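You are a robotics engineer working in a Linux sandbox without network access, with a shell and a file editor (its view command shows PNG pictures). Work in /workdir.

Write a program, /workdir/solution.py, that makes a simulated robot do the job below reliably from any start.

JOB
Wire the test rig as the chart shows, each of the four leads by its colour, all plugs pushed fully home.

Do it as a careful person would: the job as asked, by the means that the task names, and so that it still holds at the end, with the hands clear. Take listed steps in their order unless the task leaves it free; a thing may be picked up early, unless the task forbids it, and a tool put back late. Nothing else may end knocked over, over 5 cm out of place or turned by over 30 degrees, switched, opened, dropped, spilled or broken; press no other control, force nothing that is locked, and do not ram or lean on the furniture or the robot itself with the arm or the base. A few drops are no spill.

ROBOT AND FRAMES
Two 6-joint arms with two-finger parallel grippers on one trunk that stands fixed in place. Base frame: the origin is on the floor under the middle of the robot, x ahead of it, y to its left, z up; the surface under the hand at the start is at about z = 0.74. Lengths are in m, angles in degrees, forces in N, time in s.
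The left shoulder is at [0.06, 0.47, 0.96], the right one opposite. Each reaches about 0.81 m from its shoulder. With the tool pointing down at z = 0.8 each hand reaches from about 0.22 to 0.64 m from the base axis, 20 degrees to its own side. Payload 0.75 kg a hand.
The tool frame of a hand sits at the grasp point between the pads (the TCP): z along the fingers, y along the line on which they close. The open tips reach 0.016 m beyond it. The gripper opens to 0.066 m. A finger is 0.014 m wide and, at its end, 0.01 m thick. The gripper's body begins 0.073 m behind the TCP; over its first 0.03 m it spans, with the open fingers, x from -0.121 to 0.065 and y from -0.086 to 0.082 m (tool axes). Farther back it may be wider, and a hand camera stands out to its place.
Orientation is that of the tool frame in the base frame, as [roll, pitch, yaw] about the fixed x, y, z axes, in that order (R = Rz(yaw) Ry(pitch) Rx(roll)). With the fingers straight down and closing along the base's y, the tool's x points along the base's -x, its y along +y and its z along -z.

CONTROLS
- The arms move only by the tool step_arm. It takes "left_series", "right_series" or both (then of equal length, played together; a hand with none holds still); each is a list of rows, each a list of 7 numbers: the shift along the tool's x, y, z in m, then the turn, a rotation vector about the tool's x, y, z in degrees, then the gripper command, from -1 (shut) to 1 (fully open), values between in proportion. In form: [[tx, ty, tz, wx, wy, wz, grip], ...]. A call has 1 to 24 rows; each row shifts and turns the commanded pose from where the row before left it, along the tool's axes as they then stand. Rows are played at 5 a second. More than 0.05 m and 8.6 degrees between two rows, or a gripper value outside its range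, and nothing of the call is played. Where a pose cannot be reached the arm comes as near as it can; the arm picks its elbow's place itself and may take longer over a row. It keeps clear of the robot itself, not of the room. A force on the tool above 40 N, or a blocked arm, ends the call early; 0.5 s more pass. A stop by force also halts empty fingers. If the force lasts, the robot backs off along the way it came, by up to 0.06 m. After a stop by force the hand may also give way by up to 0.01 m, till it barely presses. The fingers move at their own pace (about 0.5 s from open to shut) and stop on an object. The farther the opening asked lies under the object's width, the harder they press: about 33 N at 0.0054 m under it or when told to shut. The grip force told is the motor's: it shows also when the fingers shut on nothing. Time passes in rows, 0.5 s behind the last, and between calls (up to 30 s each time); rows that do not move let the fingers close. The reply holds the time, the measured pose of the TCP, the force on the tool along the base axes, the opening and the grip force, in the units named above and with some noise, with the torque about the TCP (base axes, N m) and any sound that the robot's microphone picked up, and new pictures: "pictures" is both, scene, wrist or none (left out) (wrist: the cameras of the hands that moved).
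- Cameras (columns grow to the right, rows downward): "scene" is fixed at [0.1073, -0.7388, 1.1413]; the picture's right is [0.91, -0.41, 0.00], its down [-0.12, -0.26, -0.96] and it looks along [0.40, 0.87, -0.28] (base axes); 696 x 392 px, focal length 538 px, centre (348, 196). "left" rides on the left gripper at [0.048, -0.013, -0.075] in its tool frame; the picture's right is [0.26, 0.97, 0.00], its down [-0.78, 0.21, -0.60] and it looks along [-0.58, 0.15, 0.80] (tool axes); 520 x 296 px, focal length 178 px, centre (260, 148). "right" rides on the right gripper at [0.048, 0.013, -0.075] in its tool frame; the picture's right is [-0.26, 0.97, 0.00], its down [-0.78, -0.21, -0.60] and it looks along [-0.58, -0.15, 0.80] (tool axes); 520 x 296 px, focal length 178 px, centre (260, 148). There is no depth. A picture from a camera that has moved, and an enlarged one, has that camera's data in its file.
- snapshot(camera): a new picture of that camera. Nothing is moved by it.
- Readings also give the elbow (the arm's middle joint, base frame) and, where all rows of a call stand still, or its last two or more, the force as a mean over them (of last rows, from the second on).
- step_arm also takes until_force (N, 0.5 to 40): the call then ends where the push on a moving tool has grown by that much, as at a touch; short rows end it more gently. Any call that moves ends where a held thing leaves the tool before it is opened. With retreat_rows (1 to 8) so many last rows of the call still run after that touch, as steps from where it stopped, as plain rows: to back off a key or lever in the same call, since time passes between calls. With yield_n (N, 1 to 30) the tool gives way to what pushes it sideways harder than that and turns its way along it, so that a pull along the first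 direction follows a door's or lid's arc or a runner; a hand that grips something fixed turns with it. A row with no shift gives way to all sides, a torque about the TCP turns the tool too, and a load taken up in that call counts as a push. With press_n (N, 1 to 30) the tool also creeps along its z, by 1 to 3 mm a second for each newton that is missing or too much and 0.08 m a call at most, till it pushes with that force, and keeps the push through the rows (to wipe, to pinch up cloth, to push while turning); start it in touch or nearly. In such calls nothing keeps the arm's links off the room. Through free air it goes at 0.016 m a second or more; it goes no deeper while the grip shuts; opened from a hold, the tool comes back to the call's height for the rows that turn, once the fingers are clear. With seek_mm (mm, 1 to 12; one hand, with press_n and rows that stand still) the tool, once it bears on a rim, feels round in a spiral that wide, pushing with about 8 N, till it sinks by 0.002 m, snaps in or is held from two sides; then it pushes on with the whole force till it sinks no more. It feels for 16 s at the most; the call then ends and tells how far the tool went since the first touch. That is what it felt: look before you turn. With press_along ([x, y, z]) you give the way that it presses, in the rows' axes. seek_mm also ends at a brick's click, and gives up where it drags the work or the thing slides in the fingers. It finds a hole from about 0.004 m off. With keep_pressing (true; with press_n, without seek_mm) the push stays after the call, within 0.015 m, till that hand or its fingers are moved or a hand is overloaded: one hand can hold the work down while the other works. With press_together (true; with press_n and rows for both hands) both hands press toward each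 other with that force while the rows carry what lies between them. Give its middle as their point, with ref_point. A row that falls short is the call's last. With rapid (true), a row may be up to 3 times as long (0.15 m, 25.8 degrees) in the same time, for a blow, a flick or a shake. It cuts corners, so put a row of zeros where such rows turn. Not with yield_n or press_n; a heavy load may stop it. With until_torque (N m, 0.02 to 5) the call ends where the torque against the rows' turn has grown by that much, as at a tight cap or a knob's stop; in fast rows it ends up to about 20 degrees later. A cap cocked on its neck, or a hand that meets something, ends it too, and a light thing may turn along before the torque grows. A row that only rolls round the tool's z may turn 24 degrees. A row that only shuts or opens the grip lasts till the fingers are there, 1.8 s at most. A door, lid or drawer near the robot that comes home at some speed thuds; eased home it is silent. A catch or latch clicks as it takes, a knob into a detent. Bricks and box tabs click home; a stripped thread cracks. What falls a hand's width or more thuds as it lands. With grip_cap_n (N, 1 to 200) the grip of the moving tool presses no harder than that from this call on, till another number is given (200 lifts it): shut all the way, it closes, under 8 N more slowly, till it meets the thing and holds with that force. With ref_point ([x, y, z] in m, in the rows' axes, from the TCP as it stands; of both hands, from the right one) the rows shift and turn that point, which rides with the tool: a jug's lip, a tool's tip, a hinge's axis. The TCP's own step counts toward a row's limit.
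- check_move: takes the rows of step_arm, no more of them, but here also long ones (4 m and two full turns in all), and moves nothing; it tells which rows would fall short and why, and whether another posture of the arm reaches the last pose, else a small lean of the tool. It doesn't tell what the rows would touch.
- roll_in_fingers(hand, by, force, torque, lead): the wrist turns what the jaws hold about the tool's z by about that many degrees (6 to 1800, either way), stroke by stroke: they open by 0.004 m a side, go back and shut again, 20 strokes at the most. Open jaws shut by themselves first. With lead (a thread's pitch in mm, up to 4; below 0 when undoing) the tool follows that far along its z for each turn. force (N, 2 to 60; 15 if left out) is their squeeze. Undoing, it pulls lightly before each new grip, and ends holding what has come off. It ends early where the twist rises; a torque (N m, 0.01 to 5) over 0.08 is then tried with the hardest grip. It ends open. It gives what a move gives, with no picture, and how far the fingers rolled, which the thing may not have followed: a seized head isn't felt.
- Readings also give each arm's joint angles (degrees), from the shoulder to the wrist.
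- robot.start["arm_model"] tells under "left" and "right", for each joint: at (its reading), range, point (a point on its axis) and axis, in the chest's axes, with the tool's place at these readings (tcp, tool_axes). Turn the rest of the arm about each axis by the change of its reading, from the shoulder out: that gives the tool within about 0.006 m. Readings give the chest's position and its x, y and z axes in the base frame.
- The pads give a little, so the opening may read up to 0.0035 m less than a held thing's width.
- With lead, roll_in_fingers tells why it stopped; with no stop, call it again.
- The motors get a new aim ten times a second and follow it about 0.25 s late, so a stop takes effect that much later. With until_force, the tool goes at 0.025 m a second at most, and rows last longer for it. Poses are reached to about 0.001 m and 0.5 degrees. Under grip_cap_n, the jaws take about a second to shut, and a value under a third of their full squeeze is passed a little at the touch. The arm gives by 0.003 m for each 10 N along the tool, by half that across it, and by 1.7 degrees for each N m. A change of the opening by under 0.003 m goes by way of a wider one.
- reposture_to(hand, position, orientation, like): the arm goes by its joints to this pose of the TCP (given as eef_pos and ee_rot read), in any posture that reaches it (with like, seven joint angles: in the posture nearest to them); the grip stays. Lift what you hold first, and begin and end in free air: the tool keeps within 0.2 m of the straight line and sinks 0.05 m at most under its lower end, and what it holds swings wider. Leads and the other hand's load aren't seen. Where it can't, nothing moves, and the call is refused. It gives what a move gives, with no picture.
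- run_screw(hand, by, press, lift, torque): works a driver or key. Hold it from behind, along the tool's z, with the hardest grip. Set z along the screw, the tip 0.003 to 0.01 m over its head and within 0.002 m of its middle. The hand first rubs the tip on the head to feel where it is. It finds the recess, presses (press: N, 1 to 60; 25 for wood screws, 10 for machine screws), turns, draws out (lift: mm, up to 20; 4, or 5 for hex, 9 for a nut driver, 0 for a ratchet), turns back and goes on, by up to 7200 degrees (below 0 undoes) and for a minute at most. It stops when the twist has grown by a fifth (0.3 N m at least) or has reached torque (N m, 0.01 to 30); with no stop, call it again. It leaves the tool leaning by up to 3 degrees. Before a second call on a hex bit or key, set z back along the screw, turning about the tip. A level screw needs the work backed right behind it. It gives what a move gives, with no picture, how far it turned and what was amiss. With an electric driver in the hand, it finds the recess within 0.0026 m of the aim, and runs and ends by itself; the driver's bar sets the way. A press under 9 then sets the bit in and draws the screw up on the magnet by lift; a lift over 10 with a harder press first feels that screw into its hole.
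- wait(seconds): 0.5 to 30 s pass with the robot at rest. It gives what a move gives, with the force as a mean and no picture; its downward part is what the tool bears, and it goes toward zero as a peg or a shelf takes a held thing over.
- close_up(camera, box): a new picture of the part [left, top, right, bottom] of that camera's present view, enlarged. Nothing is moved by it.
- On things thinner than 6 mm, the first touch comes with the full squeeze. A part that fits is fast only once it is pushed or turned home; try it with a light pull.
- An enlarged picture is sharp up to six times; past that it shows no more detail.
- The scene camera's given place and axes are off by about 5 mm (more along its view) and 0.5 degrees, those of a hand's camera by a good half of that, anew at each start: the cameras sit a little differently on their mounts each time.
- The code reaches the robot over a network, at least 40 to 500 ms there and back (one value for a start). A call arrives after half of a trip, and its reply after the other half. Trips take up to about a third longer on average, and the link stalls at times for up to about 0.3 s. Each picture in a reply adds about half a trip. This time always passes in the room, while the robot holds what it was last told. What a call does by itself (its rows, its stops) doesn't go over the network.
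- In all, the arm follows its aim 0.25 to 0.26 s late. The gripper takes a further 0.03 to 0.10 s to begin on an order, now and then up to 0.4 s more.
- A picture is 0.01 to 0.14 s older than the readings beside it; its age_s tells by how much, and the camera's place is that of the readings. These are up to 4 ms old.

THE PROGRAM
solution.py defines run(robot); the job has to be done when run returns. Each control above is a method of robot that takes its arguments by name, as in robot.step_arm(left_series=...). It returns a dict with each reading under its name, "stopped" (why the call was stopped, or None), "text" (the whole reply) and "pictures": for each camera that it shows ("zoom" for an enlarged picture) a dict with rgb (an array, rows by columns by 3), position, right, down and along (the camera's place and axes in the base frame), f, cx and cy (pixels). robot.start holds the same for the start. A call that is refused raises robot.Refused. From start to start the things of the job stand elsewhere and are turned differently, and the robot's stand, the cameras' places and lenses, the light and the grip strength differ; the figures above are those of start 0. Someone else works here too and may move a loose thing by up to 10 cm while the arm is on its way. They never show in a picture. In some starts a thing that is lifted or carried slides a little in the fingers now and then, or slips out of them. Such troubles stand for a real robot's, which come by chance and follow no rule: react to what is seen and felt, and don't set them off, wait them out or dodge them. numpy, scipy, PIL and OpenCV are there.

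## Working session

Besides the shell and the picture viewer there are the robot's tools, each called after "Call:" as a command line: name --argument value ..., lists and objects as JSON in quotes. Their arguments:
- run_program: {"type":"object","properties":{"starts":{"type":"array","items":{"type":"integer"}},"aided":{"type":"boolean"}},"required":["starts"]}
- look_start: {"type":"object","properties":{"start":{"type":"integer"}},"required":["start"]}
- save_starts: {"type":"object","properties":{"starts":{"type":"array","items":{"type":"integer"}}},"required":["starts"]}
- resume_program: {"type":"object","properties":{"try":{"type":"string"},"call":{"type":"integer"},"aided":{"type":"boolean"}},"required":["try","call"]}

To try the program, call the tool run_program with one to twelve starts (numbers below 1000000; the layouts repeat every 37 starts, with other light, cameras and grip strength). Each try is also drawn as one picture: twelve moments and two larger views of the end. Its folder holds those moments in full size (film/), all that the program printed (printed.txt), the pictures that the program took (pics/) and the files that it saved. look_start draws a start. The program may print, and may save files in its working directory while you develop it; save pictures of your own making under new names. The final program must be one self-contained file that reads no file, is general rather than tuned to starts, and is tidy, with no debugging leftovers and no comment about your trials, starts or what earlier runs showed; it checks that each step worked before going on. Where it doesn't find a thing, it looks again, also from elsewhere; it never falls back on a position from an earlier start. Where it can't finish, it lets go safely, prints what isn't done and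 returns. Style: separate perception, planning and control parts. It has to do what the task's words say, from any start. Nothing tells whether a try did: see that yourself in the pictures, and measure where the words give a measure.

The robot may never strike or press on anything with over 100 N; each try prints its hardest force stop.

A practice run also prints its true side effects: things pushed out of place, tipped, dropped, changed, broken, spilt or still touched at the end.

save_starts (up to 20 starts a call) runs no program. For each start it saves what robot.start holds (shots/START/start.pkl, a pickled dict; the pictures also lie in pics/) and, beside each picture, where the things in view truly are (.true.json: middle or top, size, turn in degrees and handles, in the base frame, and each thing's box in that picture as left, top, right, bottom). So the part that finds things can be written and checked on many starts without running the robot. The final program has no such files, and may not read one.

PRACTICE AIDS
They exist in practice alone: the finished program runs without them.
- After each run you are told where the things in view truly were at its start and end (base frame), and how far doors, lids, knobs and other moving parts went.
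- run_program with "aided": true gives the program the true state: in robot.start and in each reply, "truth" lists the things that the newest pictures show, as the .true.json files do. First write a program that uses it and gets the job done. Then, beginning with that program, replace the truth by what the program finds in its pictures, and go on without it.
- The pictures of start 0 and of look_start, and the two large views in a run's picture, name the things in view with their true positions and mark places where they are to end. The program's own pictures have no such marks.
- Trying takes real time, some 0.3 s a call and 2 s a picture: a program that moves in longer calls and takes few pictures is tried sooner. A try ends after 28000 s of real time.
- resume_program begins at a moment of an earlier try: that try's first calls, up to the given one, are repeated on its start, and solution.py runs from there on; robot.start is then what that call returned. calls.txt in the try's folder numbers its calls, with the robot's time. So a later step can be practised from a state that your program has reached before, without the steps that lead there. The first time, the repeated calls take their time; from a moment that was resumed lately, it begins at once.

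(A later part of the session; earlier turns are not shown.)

```bash
cd /workdir; cat dev/src/d_silhouette.py dev/src/e_plugs.py dev/src/k_kinematics.py; cat dev/mk.py
```

```text
def silhouette_marks(picture, pose, corners, tint, covers=(), pitch=0.7):
    """Marks along the outline of a convex solid, where none of the solids in `covers` lies."""
    def hull(solid):
        pixels = picture.project(carry(pose, solid)).astype(np.float32)
        order = cv2.convexHull(pixels, returnPoints=False)[:, 0]
        return solid[order], pixels[order]

    eye, ring, sides = inverse(pose)[:3, 3], hull(corners)[0], []
    for start, end in zip(ring, np.roll(ring, -1, 0)):
        side = unit(np.cross(unit(end - start), start - eye))
        side *= np.sign(side @ (start - corners.mean(0)))
        if np.linalg.norm(end - start) > MM:
            sides.append(edge(start / MM, end / MM, side, tint, pitch=pitch))
    marks = joined(sides)
    for solid in covers:
        marks = pick(marks, ~inside(hull(solid)[1], picture.project(carry(pose, marks.point + 0.3 * MM * marks.side))))
    return marks


def inside(polygon, points):
    """Which points lie in a convex polygon."""
    sides, offsets = np.roll(polygon, -1, 0) - polygon, points[:, None] - polygon
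    cross = sides[:, 0] * offsets[..., 1] - sides[:, 1] * offsets[..., 0]
    return (cross >= 0).all(1) | (cross <= 0).all(1)


def fit_mount(picture, mount, opening):
    """The camera's place on the gripper, from the outline of the fingertips."""
    solids = finger_solids(opening)

    def model(picture, pose):
        marks = joined([silhouette_marks(picture, pose, solid, BRIGHT, pitch=1.0) for solid in solids[:2]])
        return pick(marks, marks.point[:, 2] > -15 * MM)

    guess = inverse(mount)
    poses = np.array([guess @ frame(shift) for shift in grid(*[np.arange(-9, 9.1, 1.5) * MM] * 3)])
    start = poses[edge_scores(picture, poses, model(picture, guess), 0.008 * picture.focal).argmax()]
    return fit_pose(picture, model, guess, guess, spread(5, 0.2), (0.025, 0.015, 0.008, 0.004), start)


def plug_model(kind, tint, with_pin=False):
    """The outline of a plug's body and sleeve, and of a banana plug's pin if that is asked for."""
    body, nose, sleeve = PLUG_SOLIDS[kind]

    def model(picture, pose):
        tail = silhouette_marks(picture, pose, sleeve, tint, [body])
        covers = [sleeve, nose] if tint == TINTS["white"] and not with_pin else [sleeve]
        parts = [silhouette_marks(picture, pose, body, tint, covers), pick(tail, np.abs(tail.along[:, 0]) > 0.9)]
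        if with_pin and kind == "banana":
            parts.append(silhouette_marks(picture, pose, nose, METAL, [body], pitch=0.4))
        return joined(parts)

    return model


def middle_of(kind):
    return frame((-SHAPES[kind].length / 2 * MM, 0, 0))


def fit_held(picture, guess, kind, colour, search):
    """A plug between the fingers, near the pose `guess` in the camera's frame; it may have slid far if `search`."""
    middle, start = middle_of(kind), None
    if search:
        steps = grid(np.arange(-10, 10.1, 1) * MM, [0], np.arange(-5, 5.1, 0.5) * MM, [0], np.arange(-30, 31, 3) * DEG, [0])
        poses = np.array([guess @ middle @ nudge(step) @ inverse(middle) for step in steps])
        start = poses[edge_scores(picture, poses, plug_model(kind, TINTS[colour], True)(picture, guess), 2.0).argmax()]
    model = plug_model(kind, ANY if colour == "black" else TINTS[colour], True)
    return fit_pose(picture, model, guess @ middle, guess, spread((4, 0.5, 2.5), (1, 8, 1)),
                    (0.025, 0.015, 0.01, 0.005), start)


def fit_seated(picture, camera, name):
    """How far the plug in a socket stands out from home; None if the socket holds no plug of its lead."""
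    kind, home = SOCKETS[name].kind, inverse(camera) @ socket_pose(name)
    outline = plug_model(kind, TINTS[COLOUR_OF[name]])

    def against_mat(picture, pose):
        marks = outline(picture, pose)
        rays = carry(camera @ pose, marks.point) - camera[:3, 3]
        return pick(marks, camera[0, 3] - rays[:, 0] / rays[:, 2] * camera[2, 3] < -1.5 * MM)

    model = against_mat if COLOUR_OF[name] == "black" else outline
    if len(model(picture, home).point) < 10:
        return None
    poses = np.array([home @ flat(-out * MM, 0, 0, yaw * DEG)
                      for out, yaw in grid(np.arange(0, SHAPES[kind].nose, 0.5), np.arange(-8, 9, 2))])
    guess = poses[edge_scores(picture, poses, model(picture, home), 1.5).argmax()]
    fit = fit_pose(picture, model, guess, guess, spread((3, 0.7, 0.3), (1, 1, 2)), (0.012, 0.008, 0.004))
    return -(camera @ fit.pose)[0, 3] if fit.share > 0.6 else None
# ======================================================================================
# Perception: loose plugs on the mat
# ======================================================================================

# `room` is the free width of mat to the left and right of the place where a plug is gripped,
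# and `room_ahead` pairs distances ahead of that place with the room there.
# `cable` lists short pieces of its cable, each described like a plug. `under` tells by colour
# how far back other leads lie across that cable. A plug is `fouled` if a lead lies at its nose.
Plug = namedtuple("Plug", "colour kind pose score room room_ahead cable under fouled",
                  defaults=(1.0, (0.02, 0.02), (), (), {}, False))
GRIPPED = np.array([-23, -7])


def ramp(values, low, high):
    return np.clip((values - low) / (high - low), 0, 1)


def laid(x, y, yaw, kind):
    return flat(x, y, SHAPES[kind].height / 2 * MM, yaw)


def bench_places(picture, camera, height):
    """Where each pixel's ray meets the level plane at this height, and how far away that is."""
    columns, rows = np.meshgrid(*(np.arange(n) + 0.5 for n in picture.size))
    rays = np.dstack([(np.dstack([columns, rows]) - picture.centre) / picture.focal, np.ones_like(rows)])
    rays = rays @ camera[:3, :3].T
    depth = (camera[2, 3] - height) / np.maximum(-rays[..., 2], 1e-3)
    return camera[:3, 3] + rays * depth[..., None], depth


def mat_colour(picture, camera):
    """The mat's colour where it shows in front of the devices, or None."""
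    places = bench_places(picture, camera, 0)[0]
    x, y = places[..., 0], places[..., 1]
    chosen = (picture.hidden == 0) & (x > -0.25) & (x < -0.01) & (y > -0.33) & (y < 0.28)
    return np.median(picture.rgb[chosen], 0) if chosen.mean() > 0.05 else None


def colour_maps(picture):
    """How much of each lead's colour, and of the mat's, each pixel shows; NaN where the bench is hidden."""
    rgb = cv2.GaussianBlur(picture.rgb, (0, 0), 0.7) / MAT.astype(np.float32)
    green = rgb[..., 1]
    plain = (np.abs(rgb / (green[..., None] + 0.02) - 1).max(-1) < 0.1) & (green > 0.4) & (picture.hidden == 0)
    sums = cv2.resize(np.dstack([rgb, np.ones_like(green)]) * plain[..., None], None, fx=0.125, fy=0.125,
                      interpolation=cv2.INTER_AREA)
    sums = cv2.resize(cv2.GaussianBlur(sums, (0, 0), picture.focal / 150), green.shape[::-1]) + 0.01
    red, green, blue = np.moveaxis(rgb / (sums[..., :3] / sums[..., 3:]), -1, 0)
    warm, grey = red - green, np.minimum(red, blue) - green
    yellow = (green - blue) / np.maximum(warm, 0.1)
    maps = {"red": ramp(warm, 0.2, 0.7) * ramp(yellow, 0.3, 0.15) * ramp(green, 1.1, 0.9),
            "orange": ramp(warm, 0.15, 0.55) * ramp(yellow, 0.15, 0.3),
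            "white": ramp(grey, 0.03, 0.11) * ramp(green, 0.7, 0.95),
            "black": ramp(green - 3 * np.clip(grey, 0, 0.04), 0.62, 0.38) * ramp(warm, 0.35, 0.2),
            "mat": plain}
    return {colour: np.where(picture.hidden > 0, np.nan, values).astype(np.float32) for colour, values in maps.items()}


def plug_pattern(kind):
    """Points in and beside a plug, and their weights: above zero where its colour belongs."""
    length, width, _, _, nose, _, _ = SHAPES[kind]
    along, half = np.linspace(-length + 2, -2.5, 6), width / 2
    groups = [(grid(along, [1.3 - half, half - 1.3]), 0.3), (grid(-length - np.arange(3, 18, 3), [0]), 0.15),
              (grid(along, [-half - 1.7, half + 1.7]), -0.3), (grid(-length - np.array([2.5, 6]), [-5, 5]), -0.1),
              (grid([2], [1 - half, half - 1]), -0.07), (grid([nose - 1, nose + 4], [0]), -0.08)]
    return (np.concatenate([points for points, _ in groups]) * MM,
            np.concatenate([np.full(len(points), weight / len(points)) for points, weight in groups]))


def plug_scores(picture, values, kind, poses):
    """How well a plug at each of these poses in the camera's frame explains a colour map, from -1 to 1."""
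    points, weights = plug_pattern(kind)
    rise = np.where(weights < 0, 0.35 * SHAPES[kind].height * MM, 0)
    seen = [sample(values, picture.project(np.c_[points, sign * rise] @ poses[:, :3, :3].transpose(0, 2, 1)
                                           + poses[:, None, :3, 3]), np.nan) for sign in (-1, 1)]
    return np.nan_to_num(2 * np.fmin(*seen) - 1) @ weights


def thick_spots(picture, values, camera):
    """Places on the bench where a colour lies thicker than a cable, the thickest first."""
    xs, ys = np.arange(-0.4, 0.07, 0.0015), np.arange(-0.5, 0.45, 0.0015)
    places = grid(xs, ys, [4 * MM])
    local = carry(inverse(camera), places)
    steep = np.linalg.norm(local, axis=1) < 2.6 * camera[2, 3]
    top = (np.nan_to_num(sample(values, picture.project(local))) * steep).reshape(len(xs), len(ys))
    thick = cv2.GaussianBlur(top, (0, 0), 2.0)
    thick = np.where(thick > 0.6, thick - cv2.GaussianBlur(top, (0, 0), 9.0), 0)
    spots = []
    while len(spots) < 12 and thick.max() > 0.25:
        row, column = np.unravel_index(thick.argmax(), thick.shape)
        spots.append(np.array([xs[row], ys[column]]))
        cv2.circle(thick, (int(column), int(row)), 12, 0, -1)
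    return spots


def fit_loose(picture, values, camera, colour, kind, spot):
    """The best plug of this kind round a spot."""
    to_camera, middle = inverse(camera), middle_of(kind)
    poses = np.array([to_camera @ laid(*spot, yaw, kind) for yaw in np.arange(0, 360, 10) * DEG])
    shifts = np.array([frame(shift) for shift in grid(np.arange(-12, 13, 2) * MM, np.arange(-4.5, 5, 1.5) * MM, [0])])
    poses = (poses[:, None] @ shifts @ inverse(middle)).reshape(-1, 4, 4)
    scores = plug_scores(picture, values, kind, poses)
    pose, share = poses[scores.argmax()], 0
    if scores.max() > 0.4:
        reach, model = MM / pose[2, 3], plug_model(kind, TINTS[colour])
        poses = np.array([pose @ frame(shift) for shift in grid(np.arange(-9, 4.1, 0.75) * MM, [-MM, 0, MM], [0])])
        pose = poses[edge_scores(picture, poses, model(picture, pose), max(1, 0.6 * reach * picture.focal)).argmax()]
        pose, share, _, _ = fit_pose(picture, model, pose @ middle, pose, spread((2, 2, 0.5), (2, 1, 5)),
                                     (2.5 * reach, 1.5 * reach, reach))
    return Plug(colour, kind, camera @ pose, 0.7 * plug_scores(picture, values, kind, pose[None])[0] + 0.3 * share)


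def on_mat(picture, maps, camera, plug):
    angles = np.arange(0, 360, 10) * DEG
    ring = np.c_[32 * np.cos(angles) - 12, 20 * np.sin(angles), 0 * angles] * MM
    seen = sample(maps["mat"], picture.project(carry(inverse(camera) @ plug.pose, ring)), np.nan)
    return np.nansum(seen) > 0.55 * np.isfinite(seen).sum()


def room_beside(picture, maps, camera, plug, stretch):
    """How far the mat is free of leads on either side of a stretch (mm) of a plug's axis."""
    pose, half = inverse(camera) @ plug.pose, SHAPES[plug.kind].width / 2 * MM
    along, widths = np.arange(*stretch, 1.5) * MM, np.arange(0, 0.021, 0.001)
    body, nose = (picture.outline(carry(pose, solid * (1, 1.3, 1.3)))[:, 0] for solid in PLUG_SOLIDS[plug.kind][:2])
    room = []
    for side in (1, -1):
        pixels = picture.project(carry(pose, grid(along, side * (half + widths), [0])))
        own = inside(body, pixels) | inside(nose, pixels)
        taken = np.max([np.nan_to_num(sample(maps[colour], pixels)) * ~(own & (colour in (plug.colour, "black")))
                        for colour in CHART], 0)
        blocked = (taken > 0.7).reshape(len(along), -1).sum(0) >= 2
        room.append(widths[blocked.argmax()] if blocked.any() else widths[-1])
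    return tuple(room)


def follow_cable(picture, maps, camera, plug, most=30):
    """The pieces of a plug's cable that show, from the plug on."""
    def strength(poses):
        points = grid([0], [-1.3 * MM, 0, 1.3 * MM], [0], [1]) @ (inverse(camera) @ poses).swapaxes(-1, -2)
        return np.nan_to_num(sample(maps[plug.colour], picture.project(points[..., :3]))).mean(-1)

    bends = np.arange(-16, 17, 2) * DEG
    steps = np.array([flat(0, 0, 0, bend) @ frame((-0.005, 0, 0)) for bend in bends])
    arcs = np.array([np.linalg.matrix_power(steps, count) for count in (1, 2, 3, 4)])
    pose, pieces, unseen = laid(*spine(plug, SLEEVE * MM)[0, :2], heading(plug.pose), "cable"), [], 0
    while unseen < 5 and len(pieces) < most:
        pose = pose @ steps[(strength(pose @ arcs).mean(0) - 0.4 * np.abs(bends)).argmax()]
        unseen = 0 if strength(pose) > 0.45 else unseen + 1
        if not unseen:
            piece = Plug(plug.colour, "cable", pose @ inverse(middle_of("cable")))
            pieces.append(piece._replace(room=room_beside(picture, maps, camera, piece, GRIPPED)))
    return pieces


def trace_lead(picture, camera, name):
    """The pieces of the lead that comes out of a socket, from its loose end on."""
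    x, y, _ = camera[:3, 3] + (socket_pose(name) - camera)[:3, 3] * camera[2, 3] / (camera[2, 3] - SOCKET_Z * MM)
    pieces = follow_cable(picture, colour_maps(picture), camera, Plug(COLOUR_OF[name], "cable", laid(x, y, 0, "cable")), 120)
    about_turn = flat(-SHAPES["cable"].length * MM, 0, 0, np.pi)
    return [piece._replace(pose=piece.pose @ about_turn, room=piece.room[::-1]) for piece in reversed(pieces)]


def leads_across(picture, maps, camera, plug):
    """How far back from a plug's shoulder each other lead first lies over it or its cable."""
    course = np.array([plug.pose[:3, 3]] + [spine(part)[6] for part in [plug, *plug.cable]])
    points = np.linspace(course[:-1], course[1:], 16, axis=1)
    pixels = picture.project(carry(inverse(camera), points))
    hidden = sample(maps[plug.colour], pixels, np.nan) < 0.3
    covered = {colour: points[hidden & (sample(maps[colour], pixels) > 0.6)] for colour in CHART}
    return {colour: np.linalg.norm(places[0] - course[0]) for colour, places in covered.items() if len(places) > 2}


def with_surroundings(picture, maps, camera, plug):
    def room(*stretch):
        return room_beside(picture, maps, camera, plug, stretch)

    plug = plug._replace(room=room(*GRIPPED), room_ahead=[(k * MM, room(*(GRIPPED + k))) for k in range(6, 37, 6)],
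                         cable=follow_cable(picture, maps, camera, plug),
                         fouled=min(room(GRIPPED[1], SHAPES[plug.kind].nose + 4)) < 0.0015)
    return plug._replace(under=leads_across(picture, maps, camera, plug))


def find_plugs(picture, camera, names, near=None):
    """Sightings of the plugs for these sockets, on the mat or `near` a plug, the surest first.

    Poses are in the rig's frame. One plug may be listed as both of its lead's kinds.
    """
    def plausible(plug):
        if near:
            return plug.score > 0.55 and np.linalg.norm(spine(plug) - spine(near), axis=1).max() < 0.02
        return plug.score > 0.9 or plug.score > 0.62 and on_mat(picture, maps, camera, plug)

    plugs, maps = [], colour_maps(picture)
    found = [fit_loose(picture, maps[colour], camera, colour, kind, spot)
             for colour, kind in sorted({(COLOUR_OF[name], SOCKETS[name].kind) for name in names})
             for spot in thick_spots(picture, maps[colour], camera)]
    for plug in sorted(found, key=lambda plug: -plug.score):
        if plausible(plug) and all(apart(plug, other) > 0.008 for other in plugs if other[:2] == plug[:2]):
            plugs.append(with_surroundings(picture, maps, camera, plug))
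    return plugs


def likeliest(sightings, names):
    """The choice of sightings that best accounts for the plugs of these sockets."""
    plugs = []
    for colour, ends in CHART.items():
        options = [[None] + [plug for plug in sightings if plug[:2] == (colour, SOCKETS[name].kind)]
                   for name in ends if name in names]
        choices = [[plug for plug in choice if plug] for choice in product(*options)]
        plugs += max((choice for choice in choices if len(choice) < 2 or apart(*choice) > 0.008),
                     key=lambda choice: sum(plug.score - 0.55 for plug in choice))
    return plugs


def in_view(picture, camera, plug):
    points = np.c_[plug_pattern(plug.kind)[0], np.zeros(len(plug_pattern(plug.kind)[1]))]
    return picture.shows(picture.project(carry(inverse(camera) @ plug.pose, points))).mean() > 0.9


def spine(plug, tail=0.0):
    """Points along a plug's axis from back to front, with so much of its cable taken as straight."""
    return carry(plug.pose, grid(np.linspace(-SHAPES[plug.kind].length * MM - tail, 0, 12), [0], [0]))


def apart(plug, other, tail=0.0):
    """The least distance from a plug's axis to that of another and its tail."""
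    return np.linalg.norm(spine(plug)[:, None] - spine(other, tail), axis=-1).min()


def alike(plug, other):
    return plug[:2] == other[:2] and np.linalg.norm(spine(plug) - spine(other), axis=1).max() < 0.012
# ======================================================================================
# Planning: what an arm can reach, and where it truly is
# ======================================================================================

MOVING_JOINTS = [0, 1, 3, 4, 5, 6]
FINGERS_DOWN = np.diag([-1.0, 1.0, -1.0])


def tool_axes(yaw, lean):
    """Fingers down, leaning forward by `lean` along the heading `yaw`."""
    return turn((0, 0, yaw)) @ turn((0, -lean, 0)) @ FINGERS_DOWN


def angle_about(axis, start, end):
    start, end = start - axis * (start @ axis), end - axis * (end @ axis)
    return np.arctan2(axis @ np.cross(start, end), start @ end)


class Kinematics:
    def __init__(self, start, side):
        model, chest = start["arm_model"][side], np.array([0, 0, start["chest position"][2]])
        self.rest, self.limits = (np.array(model[key])[MOVING_JOINTS] * DEG for key in ("at", "range"))
        self.points = np.array(model["point"])[MOVING_JOINTS] + chest
        self.axes = unit(np.array(model["axis"])[MOVING_JOINTS])
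        self.tool = square_frame(model["tcp"] + chest, np.array(model["tool_axes"]).T)

    def chain(self, joints):
        """The tool's pose and Jacobian at these joint angles."""
        pose, axes, points = np.eye(4), [], []
        for axis, point, angle in zip(self.axes, self.points, joints - self.rest):
            axes.append(pose[:3, :3] @ axis)
            points.append(carry(pose, point))
            rotation = turn(axis * angle)
            pose = pose @ frame(point - rotation @ point, rotation)
        pose = pose @ self.tool
        return pose, np.c_[np.cross(axes, pose[:3, 3] - points), axes].T

    def joints(self, pose):
        """Joint angles for a tool pose, elbow up and wrist unflipped; None beyond the arm's length."""
        shoulder, elbow, wrist = self.points[[1, 2, 4]]
        axes, change = self.axes, np.zeros(6)
        reach = carry(pose @ inverse(self.tool), wrist) - shoulder
        upper, fore = elbow - shoulder, wrist - elbow
        bend = (reach @ reach - upper @ upper - fore @ fore) / (2 * np.linalg.norm(upper) * np.linalg.norm(fore))
        if abs(bend) > 1:
            return None
        change[0] = angle_about(axes[0], wrist - shoulder, reach)
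        change[2] = np.arccos(bend) - angle_about(axes[2], upper, fore)
        swing, fold = turn(axes[0] * change[0]), turn(axes[2] * change[2])
        change[1] = angle_about(axes[1], upper + fold @ fore, swing.T @ reach)
        left = (swing @ turn(axes[1] * change[1]) @ fold).T @ pose[:3, :3] @ self.tool[:3, :3].T
        pointing = self.tool[:3, 2]
        change[3] = angle_about(axes[3], pointing, left @ pointing)
        change[4] = np.arccos(np.clip(left @ pointing @ unit(fore), -1, 1)) - np.arccos(pointing @ unit(fore))
        left = (turn(axes[3] * change[3]) @ turn(axes[4] * change[4])).T @ left
        change[5] = angle_about(axes[5], axes[4], left @ axes[4])
        return wrap(self.rest + change)

    def margin(self, pose):
        """How far a pose is from joint limits, a straight elbow and a straight or flipped wrist, as an angle."""
        joints = self.joints(pose)
        if joints is None:
            return -1.0
        return min((joints - self.limits[:, 0]).min(), (self.limits[:, 1] - joints).min(),
                   joints[2] - 12 * DEG, joints[4] - 12 * DEG, 115 * DEG - abs(joints[3]))


class Calibration:
    """Kalman estimate of where the tool truly is in the rig's frame, given its reading.

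    States: six joint offsets, the error of the rig's place and heading, and a six-vector
    for what is left, which fades as the tool travels. A `rough` rig pose is trusted less.
    """
    LEFTOVER = spread(1.5, 0.7) ** 2

    def __init__(self, kinematics, rig, rough=False):
        self.kinematics, self.rig = kinematics, rig
        self.state, self.last = np.zeros(16), None
        offsets = np.array([0.8, 1, 1, 2.2, 2.2, 2.2]) * DEG
        place, yaw = (20 * MM, 4 * DEG) if rough else (10 * MM, 0.7 * DEG)
        self.covariance = np.diag(np.r_[offsets, place, place, 3 * MM, yaw, np.sqrt(self.LEFTOVER)] ** 2)

    def memory(self, reading):
        if self.last is None:
            return 0.0
        return 0.9 * np.exp(-np.linalg.norm(gap(reading, self.last) / spread(200, 40)))

    def effect(self, reading):
        joints = self.kinematics.joints(reading)
        jacobian = self.kinematics.chain(self.kinematics.rest if joints is None else joints)[1]
        about_rig = np.r_[np.cross((0, 0, 1), reading[:3, 3] - self.rig[:3, 3]), 0, 0, 1]
        return np.c_[jacobian, np.eye(6)[:, :3], about_rig, np.eye(6)]

    def forecast(self, reading):
        kept = np.r_[np.ones(10), np.full(6, self.memory(reading))]
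        fresh = np.diag(np.r_[np.zeros(10), self.LEFTOVER] * (1 - kept ** 2))
        return self.state * kept, self.covariance * np.outer(kept, kept) + fresh

    def true_pose(self, reading):
        return inverse(self.rig) @ moved(reading, self.effect(reading) @ self.forecast(reading)[0])

    def uncertainty(self, reading):
        effect = self.effect(reading)
        return effect @ self.forecast(reading)[1] @ effect.T

    def reading_for(self, pose, rounds=3):
        reading = self.rig @ pose
        for _ in range(rounds):
            reading = moved(reading, gap(self.rig @ pose, self.rig @ self.true_pose(reading)))
        return reading

    def update(self, reading, pose, remaining):
        """Take in a pose that was fitted with `uncertainty` as its prior; `remaining` is the fit's covariance."""
        effect, before = self.effect(reading), self.uncertainty(reading)
        state, covariance = self.forecast(reading)
        gain = covariance @ effect.T @ np.linalg.inv(before)
        self.state = state + gain @ (gap(self.rig @ pose, reading) - effect @ state)
        self.covariance, self.last = covariance - gain @ (before - remaining) @ gain.T, reading
"""build solution.py: the program itself, plus (unless 'final') a tracing wrapper"""
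import sys; sys.path.insert(0,'/workdir/dev'); import build; build.build()
s=open('/workdir/dev/sol.py').read()
if 'final' not in sys.argv:
    s+='''

import sys as _sys; _sys.path.insert(0,'/workdir/dev')
import tracer as _t
class _S:
    def __getattr__(s,n): return _G[n] if n in _G else object.__getattribute__(s,n)
    def __setattr__(s,n,v): _G[n]=v
_G=run.__globals__; _run=run
def run(robot):
    robot=_t.kit.Log(robot); _t.install(_S(),robot); _run(robot)
'''
open('/workdir/solution.py','w').write(s)
```

```bash
cd /workdir; cp -r dev/src dev/src_031; python dev/mk.py; tail -12 solution.py; cat dev/tr.sh; cat dev/mkres.py; ls runs | tail -15; df -h /workdir | tail -1
```

```text
    missing = [name for name in SOCKETS if name not in job.home]
    print("Not done: " + ", ".join(missing) if missing else "All eight plugs are home.")


import sys as _sys; _sys.path.insert(0,'/workdir/dev')
import tracer as _t
class _S:
    def __getattr__(s,n): return _G[n] if n in _G else object.__getattribute__(s,n)
    def __setattr__(s,n,v): _G[n]=v
_G=run.__globals__; _run=run
def run(robot):
    robot=_t.kit.Log(robot); _t.install(_S(),robot); _run(robot)
grep -v '^c[0-9]*    [lr] ' /workdir/runs/$1/trace.txt | grep -v '   loc\|fit_held\|held_pose\|> glide\|> lower\|> let_go\|look_from\|fit_seated\|> push_home' | cut -c1-${2:-260}
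import sys; sys.path.insert(0,'/workdir/dev'); import build; build.build()
run,missing,extra=sys.argv[1],sys.argv[2].split(','),sys.argv[3] if len(sys.argv)>3 else 'pass'
s=open('/workdir/dev/sol.py').read()+f'''

import sys as _sys; _sys.path.insert(0,'/workdir/dev')
import tracer as _t
class _S:
    def __getattr__(s,n): return _G[n] if n in _G else object.__getattribute__(s,n)
    def __setattr__(s,n,v): _G[n]=v
_G=run.__globals__
def run(robot):
    {extra}
    _t.resumed(_S(),robot,{run!r},[n for n in SOCKETS if n not in {missing!r}])
'''
open('/workdir/solution.py','w').write(s)
029_start57
029_start61
029_start64
029_start72
030_start109
030_start126
030_start138
030_start52
030_start72
030_start76
030_start83
030_start86
030_start89
030_start98
031_start89
/dev/vda        252G  6.4G   75G   8% /
```

Call:
run_program --starts '[163,135,113,120,123,175,146,200,172]'

```text
start 163: the program ran to its end; ended at 718 s after 534 calls; force stops 0; side effects: none; picture: runs/032_start163/film.png
truly, at the start (base frame, m): red test lead middle [0.37, 0.258, 0.743]; red banana plug middle [0.479, 0.226, 0.745], turned -122.0 degrees; red banana plug middle [0.445, 0.172, 0.745], turned -122.0 degrees; black test lead middle [0.318, 0.022, 0.743]; black banana plug middle [0.432, 0.029, 0.745], turned -103.0 degrees; black banana plug middle [0.418, -0.034, 0.745], turned -103.0 degrees; white test lead middle [0.274, -0.147, 0.743]; white wide plug middle [0.365, -0.086, 0.744], turned -73.0 degrees; white narrow plug middle [0.387, -0.146, 0.743], turned -74.0 degrees; orange test lead middle [0.268, -0.184, 0.743]; orange wide plug middle [0.386, -0.209, 0.744], turned -115.0 degrees; orange narrow plug middle [0.337, -0.256, 0.743],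 turned -110.0 degrees; black contact bar middle [0.435, 0.39, 0.751], turned -90.0 degrees; small mid-frame middle [0.421, -0.486, 0.754], turned -90.0 degrees; yellow torch module middle [0.5, 0.39, 0.751], turned -90.0 degrees
truly, at the end (base frame, m): red test lead middle [0.389, 0.114, 0.762]; red banana plug middle [0.494, 0.175, 0.78], turned -90.0 degrees; red banana plug middle [0.494, 0.054, 0.78], turned -90.0 degrees; black test lead middle [0.389, 0.074, 0.761]; black banana plug middle [0.494, 0.135, 0.78], turned -90.0 degrees; black banana plug middle [0.494, 0.014, 0.78], turned -90.0 degrees; white test lead middle [0.396, -0.101, 0.764]; white wide plug middle [0.493, -0.03, 0.78], turned -90.0 degrees; white narrow plug middle [0.492, -0.116, 0.78], turned -90.0 degrees; orange test lead middle [0.39, -0.203, 0.761]; orange wide plug middle [0.493, -0.156, 0.78], turned -90.0 degrees; orange narrow plug middle [0.492, -0.265, 0.78], turned -90.0 degrees; small mid-frame middle [0.421, -0.486, 0.754], turned -90.0 degrees; black contact bar middle [0.435, 0.39, 0.751], turned -90.0 degrees; green charger board middle [0.435, 0.46, 0.755], turned -90.0 degrees; yellow torch module middle [0.5, 0.39, 0.751], turned -90.0 degrees
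METER IN: the plug has slid too far in the fingers
All eight plugs are home.

start 135: the program ran to its end; ended at 1016 s after 808 calls; force stops 0; side effects: none; picture: runs/032_start135/film.png
truly, at the start (base frame, m): red test lead middle [0.314, 0.138, 0.743]; red banana plug middle [0.421, 0.177, 0.745], turned -86.0 degrees; red banana plug middle [0.425, 0.113, 0.745], turned -86.0 degrees; black test lead middle [0.313, 0.108, 0.743]; black banana plug middle [0.421, 0.149, 0.745], turned -86.0 degrees; black banana plug middle [0.425, 0.085, 0.745], turned -87.0 degrees; white test lead middle [0.305, -0.004, 0.742]; white wide plug middle [0.414, 0.014, 0.744], turned -97.0 degrees; white narrow plug middle [0.406, -0.049, 0.743], turned -97.0 degrees; orange test lead middle [0.365, -0.19, 0.742]; orange wide plug middle [0.454, -0.124, 0.744], turned -70.0 degrees; orange narrow plug middle [0.476, -0.184, 0.743], turned -70.0 degrees; black contact bar middle [0.435, 0.49, 0.751], turned -90.0 degrees; small mid-frame middle [0.421, -0.386, 0.754], turned -90.0 degrees; green charger board middle [0.435, 0.56, 0.755], turned -90.0 degrees; blue charge display middle [0.5, 0.55, 0.75], turned -90.0 degrees
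truly, at the end (base frame, m): red test lead middle [0.406, 0.185, 0.763]; red banana plug middle [0.494, 0.275, 0.78], turned -90.0 degrees; red banana plug middle [0.494, 0.154, 0.78], turned -89.0 degrees; black test lead middle [0.366, 0.211, 0.752]; black banana plug middle [0.494, 0.235, 0.78], turned -90.0 degrees; black banana plug middle [0.434, 0.113, 0.745], turned -111.0 degrees; white test lead middle [0.389, 0.025, 0.76]; white wide plug middle [0.492, 0.07, 0.779], turned -90.0 degrees; white narrow plug middle [0.492, -0.016, 0.78], turned -90.0 degrees; orange test lead middle [0.39, -0.111, 0.762]; orange wide plug middle [0.492, -0.056, 0.78], turned -90.0 degrees; orange narrow plug middle [0.492, -0.165, 0.78], turned -90.0 degrees; small mid-frame middle [0.421, -0.386, 0.754], turned -90.0 degrees; pocketed screen frame middle [0.421, -0.478, 0.754], turned -90.0 degrees; black contact bar middle [0.435, 0.49, 0.751], turned -90.0 degrees; green charger board middle [0.435, 0.56, 0.755], turned -90.0 degrees
DC SUPPLY -: the plug is not where it was seen
DC SUPPLY -: the plug is not where it was seen
DC SUPPLY -: no hand reaches the plug
DC SUPPLY -: no hand reaches the plug
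DC SUPPLY -: no hand reaches the plug
DC SUPPLY -: no hand reaches the plug
DC SUPPLY -: no hand reaches the plug
Not done: DC SUPPLY -

start 113: the program ran to its end; ended at 464 s after 425 calls; force stops 0; side effects: none; picture: runs/032_start113/film.png
truly, at the start (base frame, m): red test lead middle [0.287, 0.12, 0.743]; red banana plug middle [0.383, 0.176, 0.745], turned -77.0 degrees; red banana plug middle [0.405, 0.112, 0.745], turned -83.0 degrees; black test lead middle [0.303, 0.143, 0.746]; black banana plug middle [0.398, 0.151, 0.745], turned 106.0 degrees; black banana plug middle [0.405, 0.091, 0.746], turned 59.0 degrees; white test lead middle [0.306, 0.024, 0.742]; white wide plug middle [0.414, 0.009, 0.744], turned -111.0 degrees; white narrow plug middle [0.389, -0.049, 0.743], turned -114.0 degrees; orange test lead middle [0.278, -0.2, 0.742]; orange wide plug middle [0.344, -0.11, 0.744], turned -53.0 degrees; orange narrow plug middle [0.382, -0.162, 0.743], turned -53.0 degrees; black contact bar middle [0.435, 0.49, 0.751], turned -90.0 degrees; yellow torch module middle [0.5, 0.49, 0.751], turned -90.0 degrees; blue charge display middle [0.5, 0.55, 0.75], turned -90.0 degrees; green charger board middle [0.435, 0.56, 0.755], turned -90.0 degrees
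truly, at the end (base frame, m): red test lead middle [0.39, 0.202, 0.763]; red banana plug middle [0.494, 0.275, 0.78], turned -90.0 degrees; red banana plug middle [0.494, 0.154, 0.78], turned -90.0 degrees; black test lead middle [0.39, 0.184, 0.762]; black banana plug middle [0.494, 0.114, 0.78], turned 90.0 degrees; black banana plug middle [0.494, 0.235, 0.78], turned 90.0 degrees; white test lead middle [0.389, 0.026, 0.762]; white wide plug middle [0.493, 0.07, 0.78], turned -90.0 degrees; white narrow plug middle [0.492, -0.016, 0.78], turned -90.0 degrees; orange test lead middle [0.39, -0.111, 0.762]; orange wide plug middle [0.493, -0.056, 0.78], turned -90.0 degrees; orange narrow plug middle [0.492, -0.165, 0.78], turned -90.0 degrees; small mid-frame middle [0.421, -0.386, 0.754], turned -90.0 degrees; pocketed screen frame middle [0.421, -0.478, 0.754], turned -90.0 degrees; yellow-banded battery middle [0.567, -0.386, 0.753], turned -90.0 degrees; blue back cover middle [0.571, -0.478, 0.755], turned -90.0 degrees
All eight plugs are home.

start 120: the program ran to its end; ended at 551 s after 487 calls; force stops 0; side effects: none; picture: runs/032_start120/film.png
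truly, at the start (base frame, m): red test lead middle [0.359, 0.241, 0.743]; red banana plug middle [0.438, 0.324, 0.745], turned -60.0 degrees; red banana plug middle [0.47, 0.268, 0.745], turned -60.0 degrees; black test lead middle [0.309, 0.043, 0.743]; black banana plug middle [0.392, 0.119, 0.745], turned -64.0 degrees; black banana plug middle [0.423, 0.066, 0.745], turned -66.0 degrees; white test lead middle [0.288, -0.028, 0.744]; white wide plug middle [0.4, -0.056, 0.744], turned -115.0 degrees; white narrow plug middle [0.374, -0.065, 0.743], turned -94.0 degrees; orange test lead middle [0.37, -0.17, 0.742]; orange wide plug middle [0.48, -0.178, 0.744], turned -111.0 degrees; orange narrow plug middle [0.457, -0.238, 0.743], turned -111.0 degrees; small mid-frame middle [0.421, -0.386, 0.754], turned -90.0 degrees; wiring chart middle [0.752, 0.015, 0.873], turned -91.0 degrees; yellow-banded battery middle [0.567, -0.386, 0.753], turned -90.0 degrees
truly, at the end (base frame, m): red test lead middle [0.389, 0.214, 0.761]; red banana plug middle [0.494, 0.275, 0.78], turned -90.0 degrees; red banana plug middle [0.494, 0.154, 0.78], turned -90.0 degrees; black test lead middle [0.389, 0.175, 0.762]; black banana plug middle [0.494, 0.235, 0.78], turned -90.0 degrees; black banana plug middle [0.494, 0.114, 0.78], turned -90.0 degrees; white test lead middle [0.389, 0.029, 0.76]; white wide plug middle [0.493, 0.07, 0.78], turned -90.0 degrees; white narrow plug middle [0.492, -0.016, 0.778], turned -90.0 degrees; orange test lead middle [0.39, -0.11, 0.762]; orange wide plug middle [0.493, -0.056, 0.78], turned -90.0 degrees; orange narrow plug middle [0.492, -0.165, 0.78], turned -90.0 degrees; small mid-frame middle [0.421, -0.386, 0.754], turned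 -90.0 degrees; pocketed screen frame middle [0.421, -0.478, 0.754], turned -90.0 degrees; yellow-banded battery middle [0.567, -0.386, 0.753], turned -90.0 degrees; blue back cover middle [0.571, -0.478, 0.755], turned -90.0 degrees
METER IN: the plug has slid too far in the fingers
All eight plugs are home.

start 123: the program ran to its end; ended at 461 s after 392 calls; force stops 0; side effects: none; picture: runs/032_start123/film.png
truly, at the start (base frame, m): red test lead middle [0.343, 0.274, 0.743]; red banana plug middle [0.456, 0.254, 0.745], turned -116.0 degrees; red banana plug middle [0.427, 0.196, 0.745], turned -116.0 degrees; black test lead middle [0.307, 0.156, 0.743]; black banana plug middle [0.413, 0.112, 0.745], turned -129.0 degrees; black banana plug middle [0.372, 0.062, 0.745], turned -129.0 degrees; white test lead middle [0.346, -0.008, 0.743]; white wide plug middle [0.46, -0.003, 0.744], turned -112.0 degrees; white narrow plug middle [0.436, -0.062, 0.743], turned -112.0 degrees; orange test lead middle [0.243, -0.071, 0.742]; orange wide plug middle [0.348, -0.032, 0.744], turned -87.0 degrees; orange narrow plug middle [0.351, -0.096, 0.743], turned -87.0 degrees; small mid-frame middle [0.421, -0.386, 0.754], turned -90.0 degrees
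truly, at the end (base frame, m): red test lead middle [0.389, 0.215, 0.761]; red banana plug middle [0.494, 0.275, 0.78], turned -90.0 degrees; red banana plug middle [0.494, 0.154, 0.78], turned -90.0 degrees; black test lead middle [0.389, 0.176, 0.762]; black banana plug middle [0.494, 0.235, 0.78], turned -90.0 degrees; black banana plug middle [0.494, 0.114, 0.78], turned -90.0 degrees; white test lead middle [0.397, -0.003, 0.764]; white wide plug middle [0.493, 0.07, 0.78], turned -90.0 degrees; white narrow plug middle [0.492, -0.016, 0.78], turned -90.0 degrees; orange test lead middle [0.39, -0.105, 0.761]; orange wide plug middle [0.493, -0.056, 0.78], turned -90.0 degrees; orange narrow plug middle [0.492, -0.165, 0.779], turned -90.0 degrees; small mid-frame middle [0.421, -0.386, 0.754], turned -90.0 degrees; pocketed screen frame middle [0.421, -0.478, 0.754], turned -90.0 degrees; yellow-banded battery middle [0.567, -0.386, 0.753], turned -90.0 degrees; blue back cover middle [0.571, -0.478, 0.755], turned -90.0 degrees
All eight plugs are home.

start 175: the program ran to its end; ended at 474 s after 399 calls; force stops 0; side effects: none; picture: runs/032_start175/film.png
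truly, at the start (base frame, m): red test lead middle [0.353, 0.33, 0.743]; red banana plug middle [0.467, 0.322, 0.745], turned -110.0 degrees; red banana plug middle [0.444, 0.262, 0.745], turned -110.0 degrees; black test lead middle [0.414, 0.277, 0.743]; black banana plug middle [0.528, 0.274, 0.745], turned -108.0 degrees; black banana plug middle [0.508, 0.213, 0.745], turned -108.0 degrees; white test lead middle [0.355, 0.179, 0.742]; white wide plug middle [0.463, 0.154, 0.744], turned -120.0 degrees; white narrow plug middle [0.431, 0.099, 0.743], turned -120.0 degrees; orange test lead middle [0.377, -0.108, 0.742]; orange wide plug middle [0.479, -0.062, 0.744], turned -82.0 degrees; orange narrow plug middle [0.487, -0.126, 0.743], turned -82.0 degrees; small mid-frame middle [0.471, -0.336, 0.754], turned -90.0 degrees; black contact bar middle [0.485, 0.54, 0.751], turned -90.0 degrees; green charger board middle [0.485, 0.61, 0.755], turned -90.0 degrees; yellow-banded battery middle [0.617, -0.336, 0.753], turned -90.0 degrees
truly, at the end (base frame, m): red test lead middle [0.439, 0.266, 0.761]; red banana plug middle [0.544, 0.325, 0.78], turned -90.0 degrees; red banana plug middle [0.544, 0.204, 0.78], turned -90.0 degrees; black test lead middle [0.439, 0.224, 0.762]; black banana plug middle [0.544, 0.285, 0.78], turned -90.0 degrees; black banana plug middle [0.544, 0.164, 0.78], turned -90.0 degrees; white test lead middle [0.439, 0.075, 0.761]; white wide plug middle [0.542, 0.12, 0.78], turned -90.0 degrees; white narrow plug middle [0.542, 0.034, 0.78], turned -90.0 degrees; orange test lead middle [0.44, -0.061, 0.761]; orange wide plug middle [0.543, -0.006, 0.78], turned -90.0 degrees; orange narrow plug middle [0.542, -0.115,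 0.779], turned -90.0 degrees; pocketed screen frame middle [0.471, -0.428, 0.754], turned -90.0 degrees; small mid-frame middle [0.471, -0.336, 0.754], turned -90.0 degrees; blue back cover middle [0.621, -0.428, 0.755], turned -90.0 degrees; yellow-banded battery middle [0.617, -0.336, 0.753], turned -90.0 degrees
All eight plugs are home.

start 146: the program ran to its end; ended at 615 s after 392 calls; force stops 0; side effects: none; picture: runs/032_start146/film.png
truly, at the start (base frame, m): red test lead middle [0.277, 0.291, 0.743]; red banana plug middle [0.384, 0.25, 0.745], turned -127.0 degrees; red banana plug middle [0.345, 0.199, 0.745], turned -127.0 degrees; black test lead middle [0.347, 0.18, 0.744]; black banana plug middle [0.453, 0.216, 0.745], turned -87.0 degrees; black banana plug middle [0.456, 0.152, 0.745], turned -87.0 degrees; white test lead middle [0.26, 0.047, 0.742]; white wide plug middle [0.36, 0.094, 0.744], turned -82.0 degrees; white narrow plug middle [0.369, 0.03, 0.743], turned -82.0 degrees; orange test lead middle [0.3, -0.165, 0.742]; orange wide plug middle [0.407, -0.136, 0.744], turned -91.0 degrees; orange narrow plug middle [0.406, -0.2, 0.743], turned -91.0 degrees; small mid-frame middle [0.421, -0.386, 0.754], turned -90.0 degrees; black contact bar middle [0.435, 0.49, 0.751], turned -90.0 degrees; yellow torch module middle [0.5, 0.49, 0.751], turned -90.0 degrees
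truly, at the end (base frame, m): red test lead middle [0.389, 0.217, 0.761]; red banana plug middle [0.494, 0.275, 0.78], turned -90.0 degrees; red banana plug middle [0.494, 0.154, 0.78], turned -90.0 degrees; black test lead middle [0.389, 0.174, 0.762]; black banana plug middle [0.494, 0.235, 0.78], turned -90.0 degrees; black banana plug middle [0.494, 0.114, 0.78], turned -90.0 degrees; white test lead middle [0.389, 0.026, 0.761]; white wide plug middle [0.493, 0.07, 0.78], turned -90.0 degrees; white narrow plug middle [0.492, -0.016, 0.78], turned -90.0 degrees; orange test lead middle [0.39, -0.109, 0.761]; orange wide plug middle [0.493, -0.056, 0.78], turned -90.0 degrees; orange narrow plug middle [0.492, -0.165, 0.779], turned -90.0 degrees; small mid-frame middle [0.421, -0.386, 0.754], turned -90.0 degrees; pocketed screen frame middle [0.421, -0.478, 0.754], turned -90.0 degrees; yellow-banded battery middle [0.567, -0.386, 0.753], turned -90.0 degrees; blue back cover middle [0.571, -0.478, 0.755], turned -90.0 degrees
DC SUPPLY +: the fingers came down on something
All eight plugs are home.

start 200: the program ran to its end; ended at 575 s after 430 calls; force stops 0; side effects: none; picture: runs/032_start200/film.png
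truly, at the start (base frame, m): red test lead middle [0.37, 0.258, 0.743]; red banana plug middle [0.479, 0.226, 0.745], turned -122.0 degrees; red banana plug middle [0.445, 0.172, 0.745], turned -122.0 degrees; black test lead middle [0.318, 0.022, 0.743]; black banana plug middle [0.432, 0.029, 0.745], turned -103.0 degrees; black banana plug middle [0.418, -0.034, 0.745], turned -103.0 degrees; white test lead middle [0.274, -0.147, 0.743]; white wide plug middle [0.365, -0.086, 0.744], turned -73.0 degrees; white narrow plug middle [0.387, -0.146, 0.743], turned -74.0 degrees; orange test lead middle [0.268, -0.184, 0.743]; orange wide plug middle [0.386, -0.209, 0.744], turned -115.0 degrees; orange narrow plug middle [0.337, -0.256, 0.743], turned -110.0 degrees; small mid-frame middle [0.421, -0.486, 0.754], turned -90.0 degrees; wiring chart middle [0.752, -0.078, 0.873], turned -93.0 degrees; black contact bar middle [0.435, 0.39, 0.751], turned -90.0 degrees; yellow-banded battery middle [0.567, -0.486, 0.753], turned -90.0 degrees
truly, at the end (base frame, m): red test lead middle [0.389, 0.113, 0.762]; red banana plug middle [0.494, 0.175, 0.78], turned -90.0 degrees; red banana plug middle [0.494, 0.054, 0.78], turned -90.0 degrees; black test lead middle [0.389, 0.075, 0.761]; black banana plug middle [0.494, 0.135, 0.78], turned -90.0 degrees; black banana plug middle [0.494, 0.014, 0.78], turned -90.0 degrees; white test lead middle [0.395, -0.1, 0.764]; white wide plug middle [0.492, -0.03, 0.78], turned -90.0 degrees; white narrow plug middle [0.492, -0.116, 0.78], turned -88.0 degrees; orange test lead middle [0.39, -0.203, 0.762]; orange wide plug middle [0.493, -0.156, 0.78], turned -90.0 degrees; orange narrow plug middle [0.492, -0.265,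 0.78], turned -90.0 degrees; small mid-frame middle [0.421, -0.486, 0.754], turned -90.0 degrees; black contact bar middle [0.435, 0.39, 0.751], turned -90.0 degrees; yellow torch module middle [0.5, 0.39, 0.751], turned -90.0 degrees; pocketed screen frame middle [0.421, -0.578, 0.754], turned -90.0 degrees
All eight plugs are home.

start 172: the program ran to its end; ended at 558 s after 451 calls; force stops 0; side effects: none; picture: runs/032_start172/film.png
truly, at the start (base frame, m): red test lead middle [0.314, 0.138, 0.743]; red banana plug middle [0.421, 0.177, 0.745], turned -86.0 degrees; red banana plug middle [0.425, 0.114, 0.745], turned -86.0 degrees; black test lead middle [0.313, 0.108, 0.743]; black banana plug middle [0.42, 0.149, 0.745], turned -86.0 degrees; black banana plug middle [0.425, 0.085, 0.745], turned -87.0 degrees; white test lead middle [0.305, -0.004, 0.742]; white wide plug middle [0.414, 0.015, 0.744], turned -97.0 degrees; white narrow plug middle [0.406, -0.049, 0.743], turned -97.0 degrees; orange test lead middle [0.365, -0.19, 0.742]; orange wide plug middle [0.454, -0.123, 0.744], turned -70.0 degrees; orange narrow plug middle [0.476, -0.184, 0.743], turned -70.0 degrees; black contact bar middle [0.435, 0.49, 0.751], turned -90.0 degrees
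truly, at the end (base frame, m): red test lead middle [0.392, 0.212, 0.758]; red banana plug middle [0.494, 0.275, 0.78], turned -90.0 degrees; red banana plug middle [0.494, 0.154, 0.78], turned -90.0 degrees; black test lead middle [0.39, 0.169, 0.761]; black banana plug middle [0.494, 0.235, 0.78], turned -90.0 degrees; black banana plug middle [0.494, 0.114, 0.78], turned -90.0 degrees; white test lead middle [0.389, 0.026, 0.762]; white wide plug middle [0.493, 0.07, 0.78], turned -90.0 degrees; white narrow plug middle [0.492, -0.015, 0.78], turned -90.0 degrees; orange test lead middle [0.39, -0.111, 0.761]; orange wide plug middle [0.493, -0.055, 0.78], turned -90.0 degrees; orange narrow plug middle [0.492, -0.165, 0.779], turned -90.0 degrees; small mid-frame middle [0.421, -0.386, 0.754], turned -90.0 degrees; pocketed screen frame middle [0.421, -0.478, 0.754], turned -90.0 degrees; yellow-banded battery middle [0.567, -0.386, 0.753], turned -90.0 degrees; blue back cover middle [0.571, -0.478, 0.755], turned -90.0 degrees
DC SUPPLY -: the left arm was stopped: stopped in row 14 (left hand): the held thing left the tool; the commanded pose is now the measured one
All eight plugs are home.
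```

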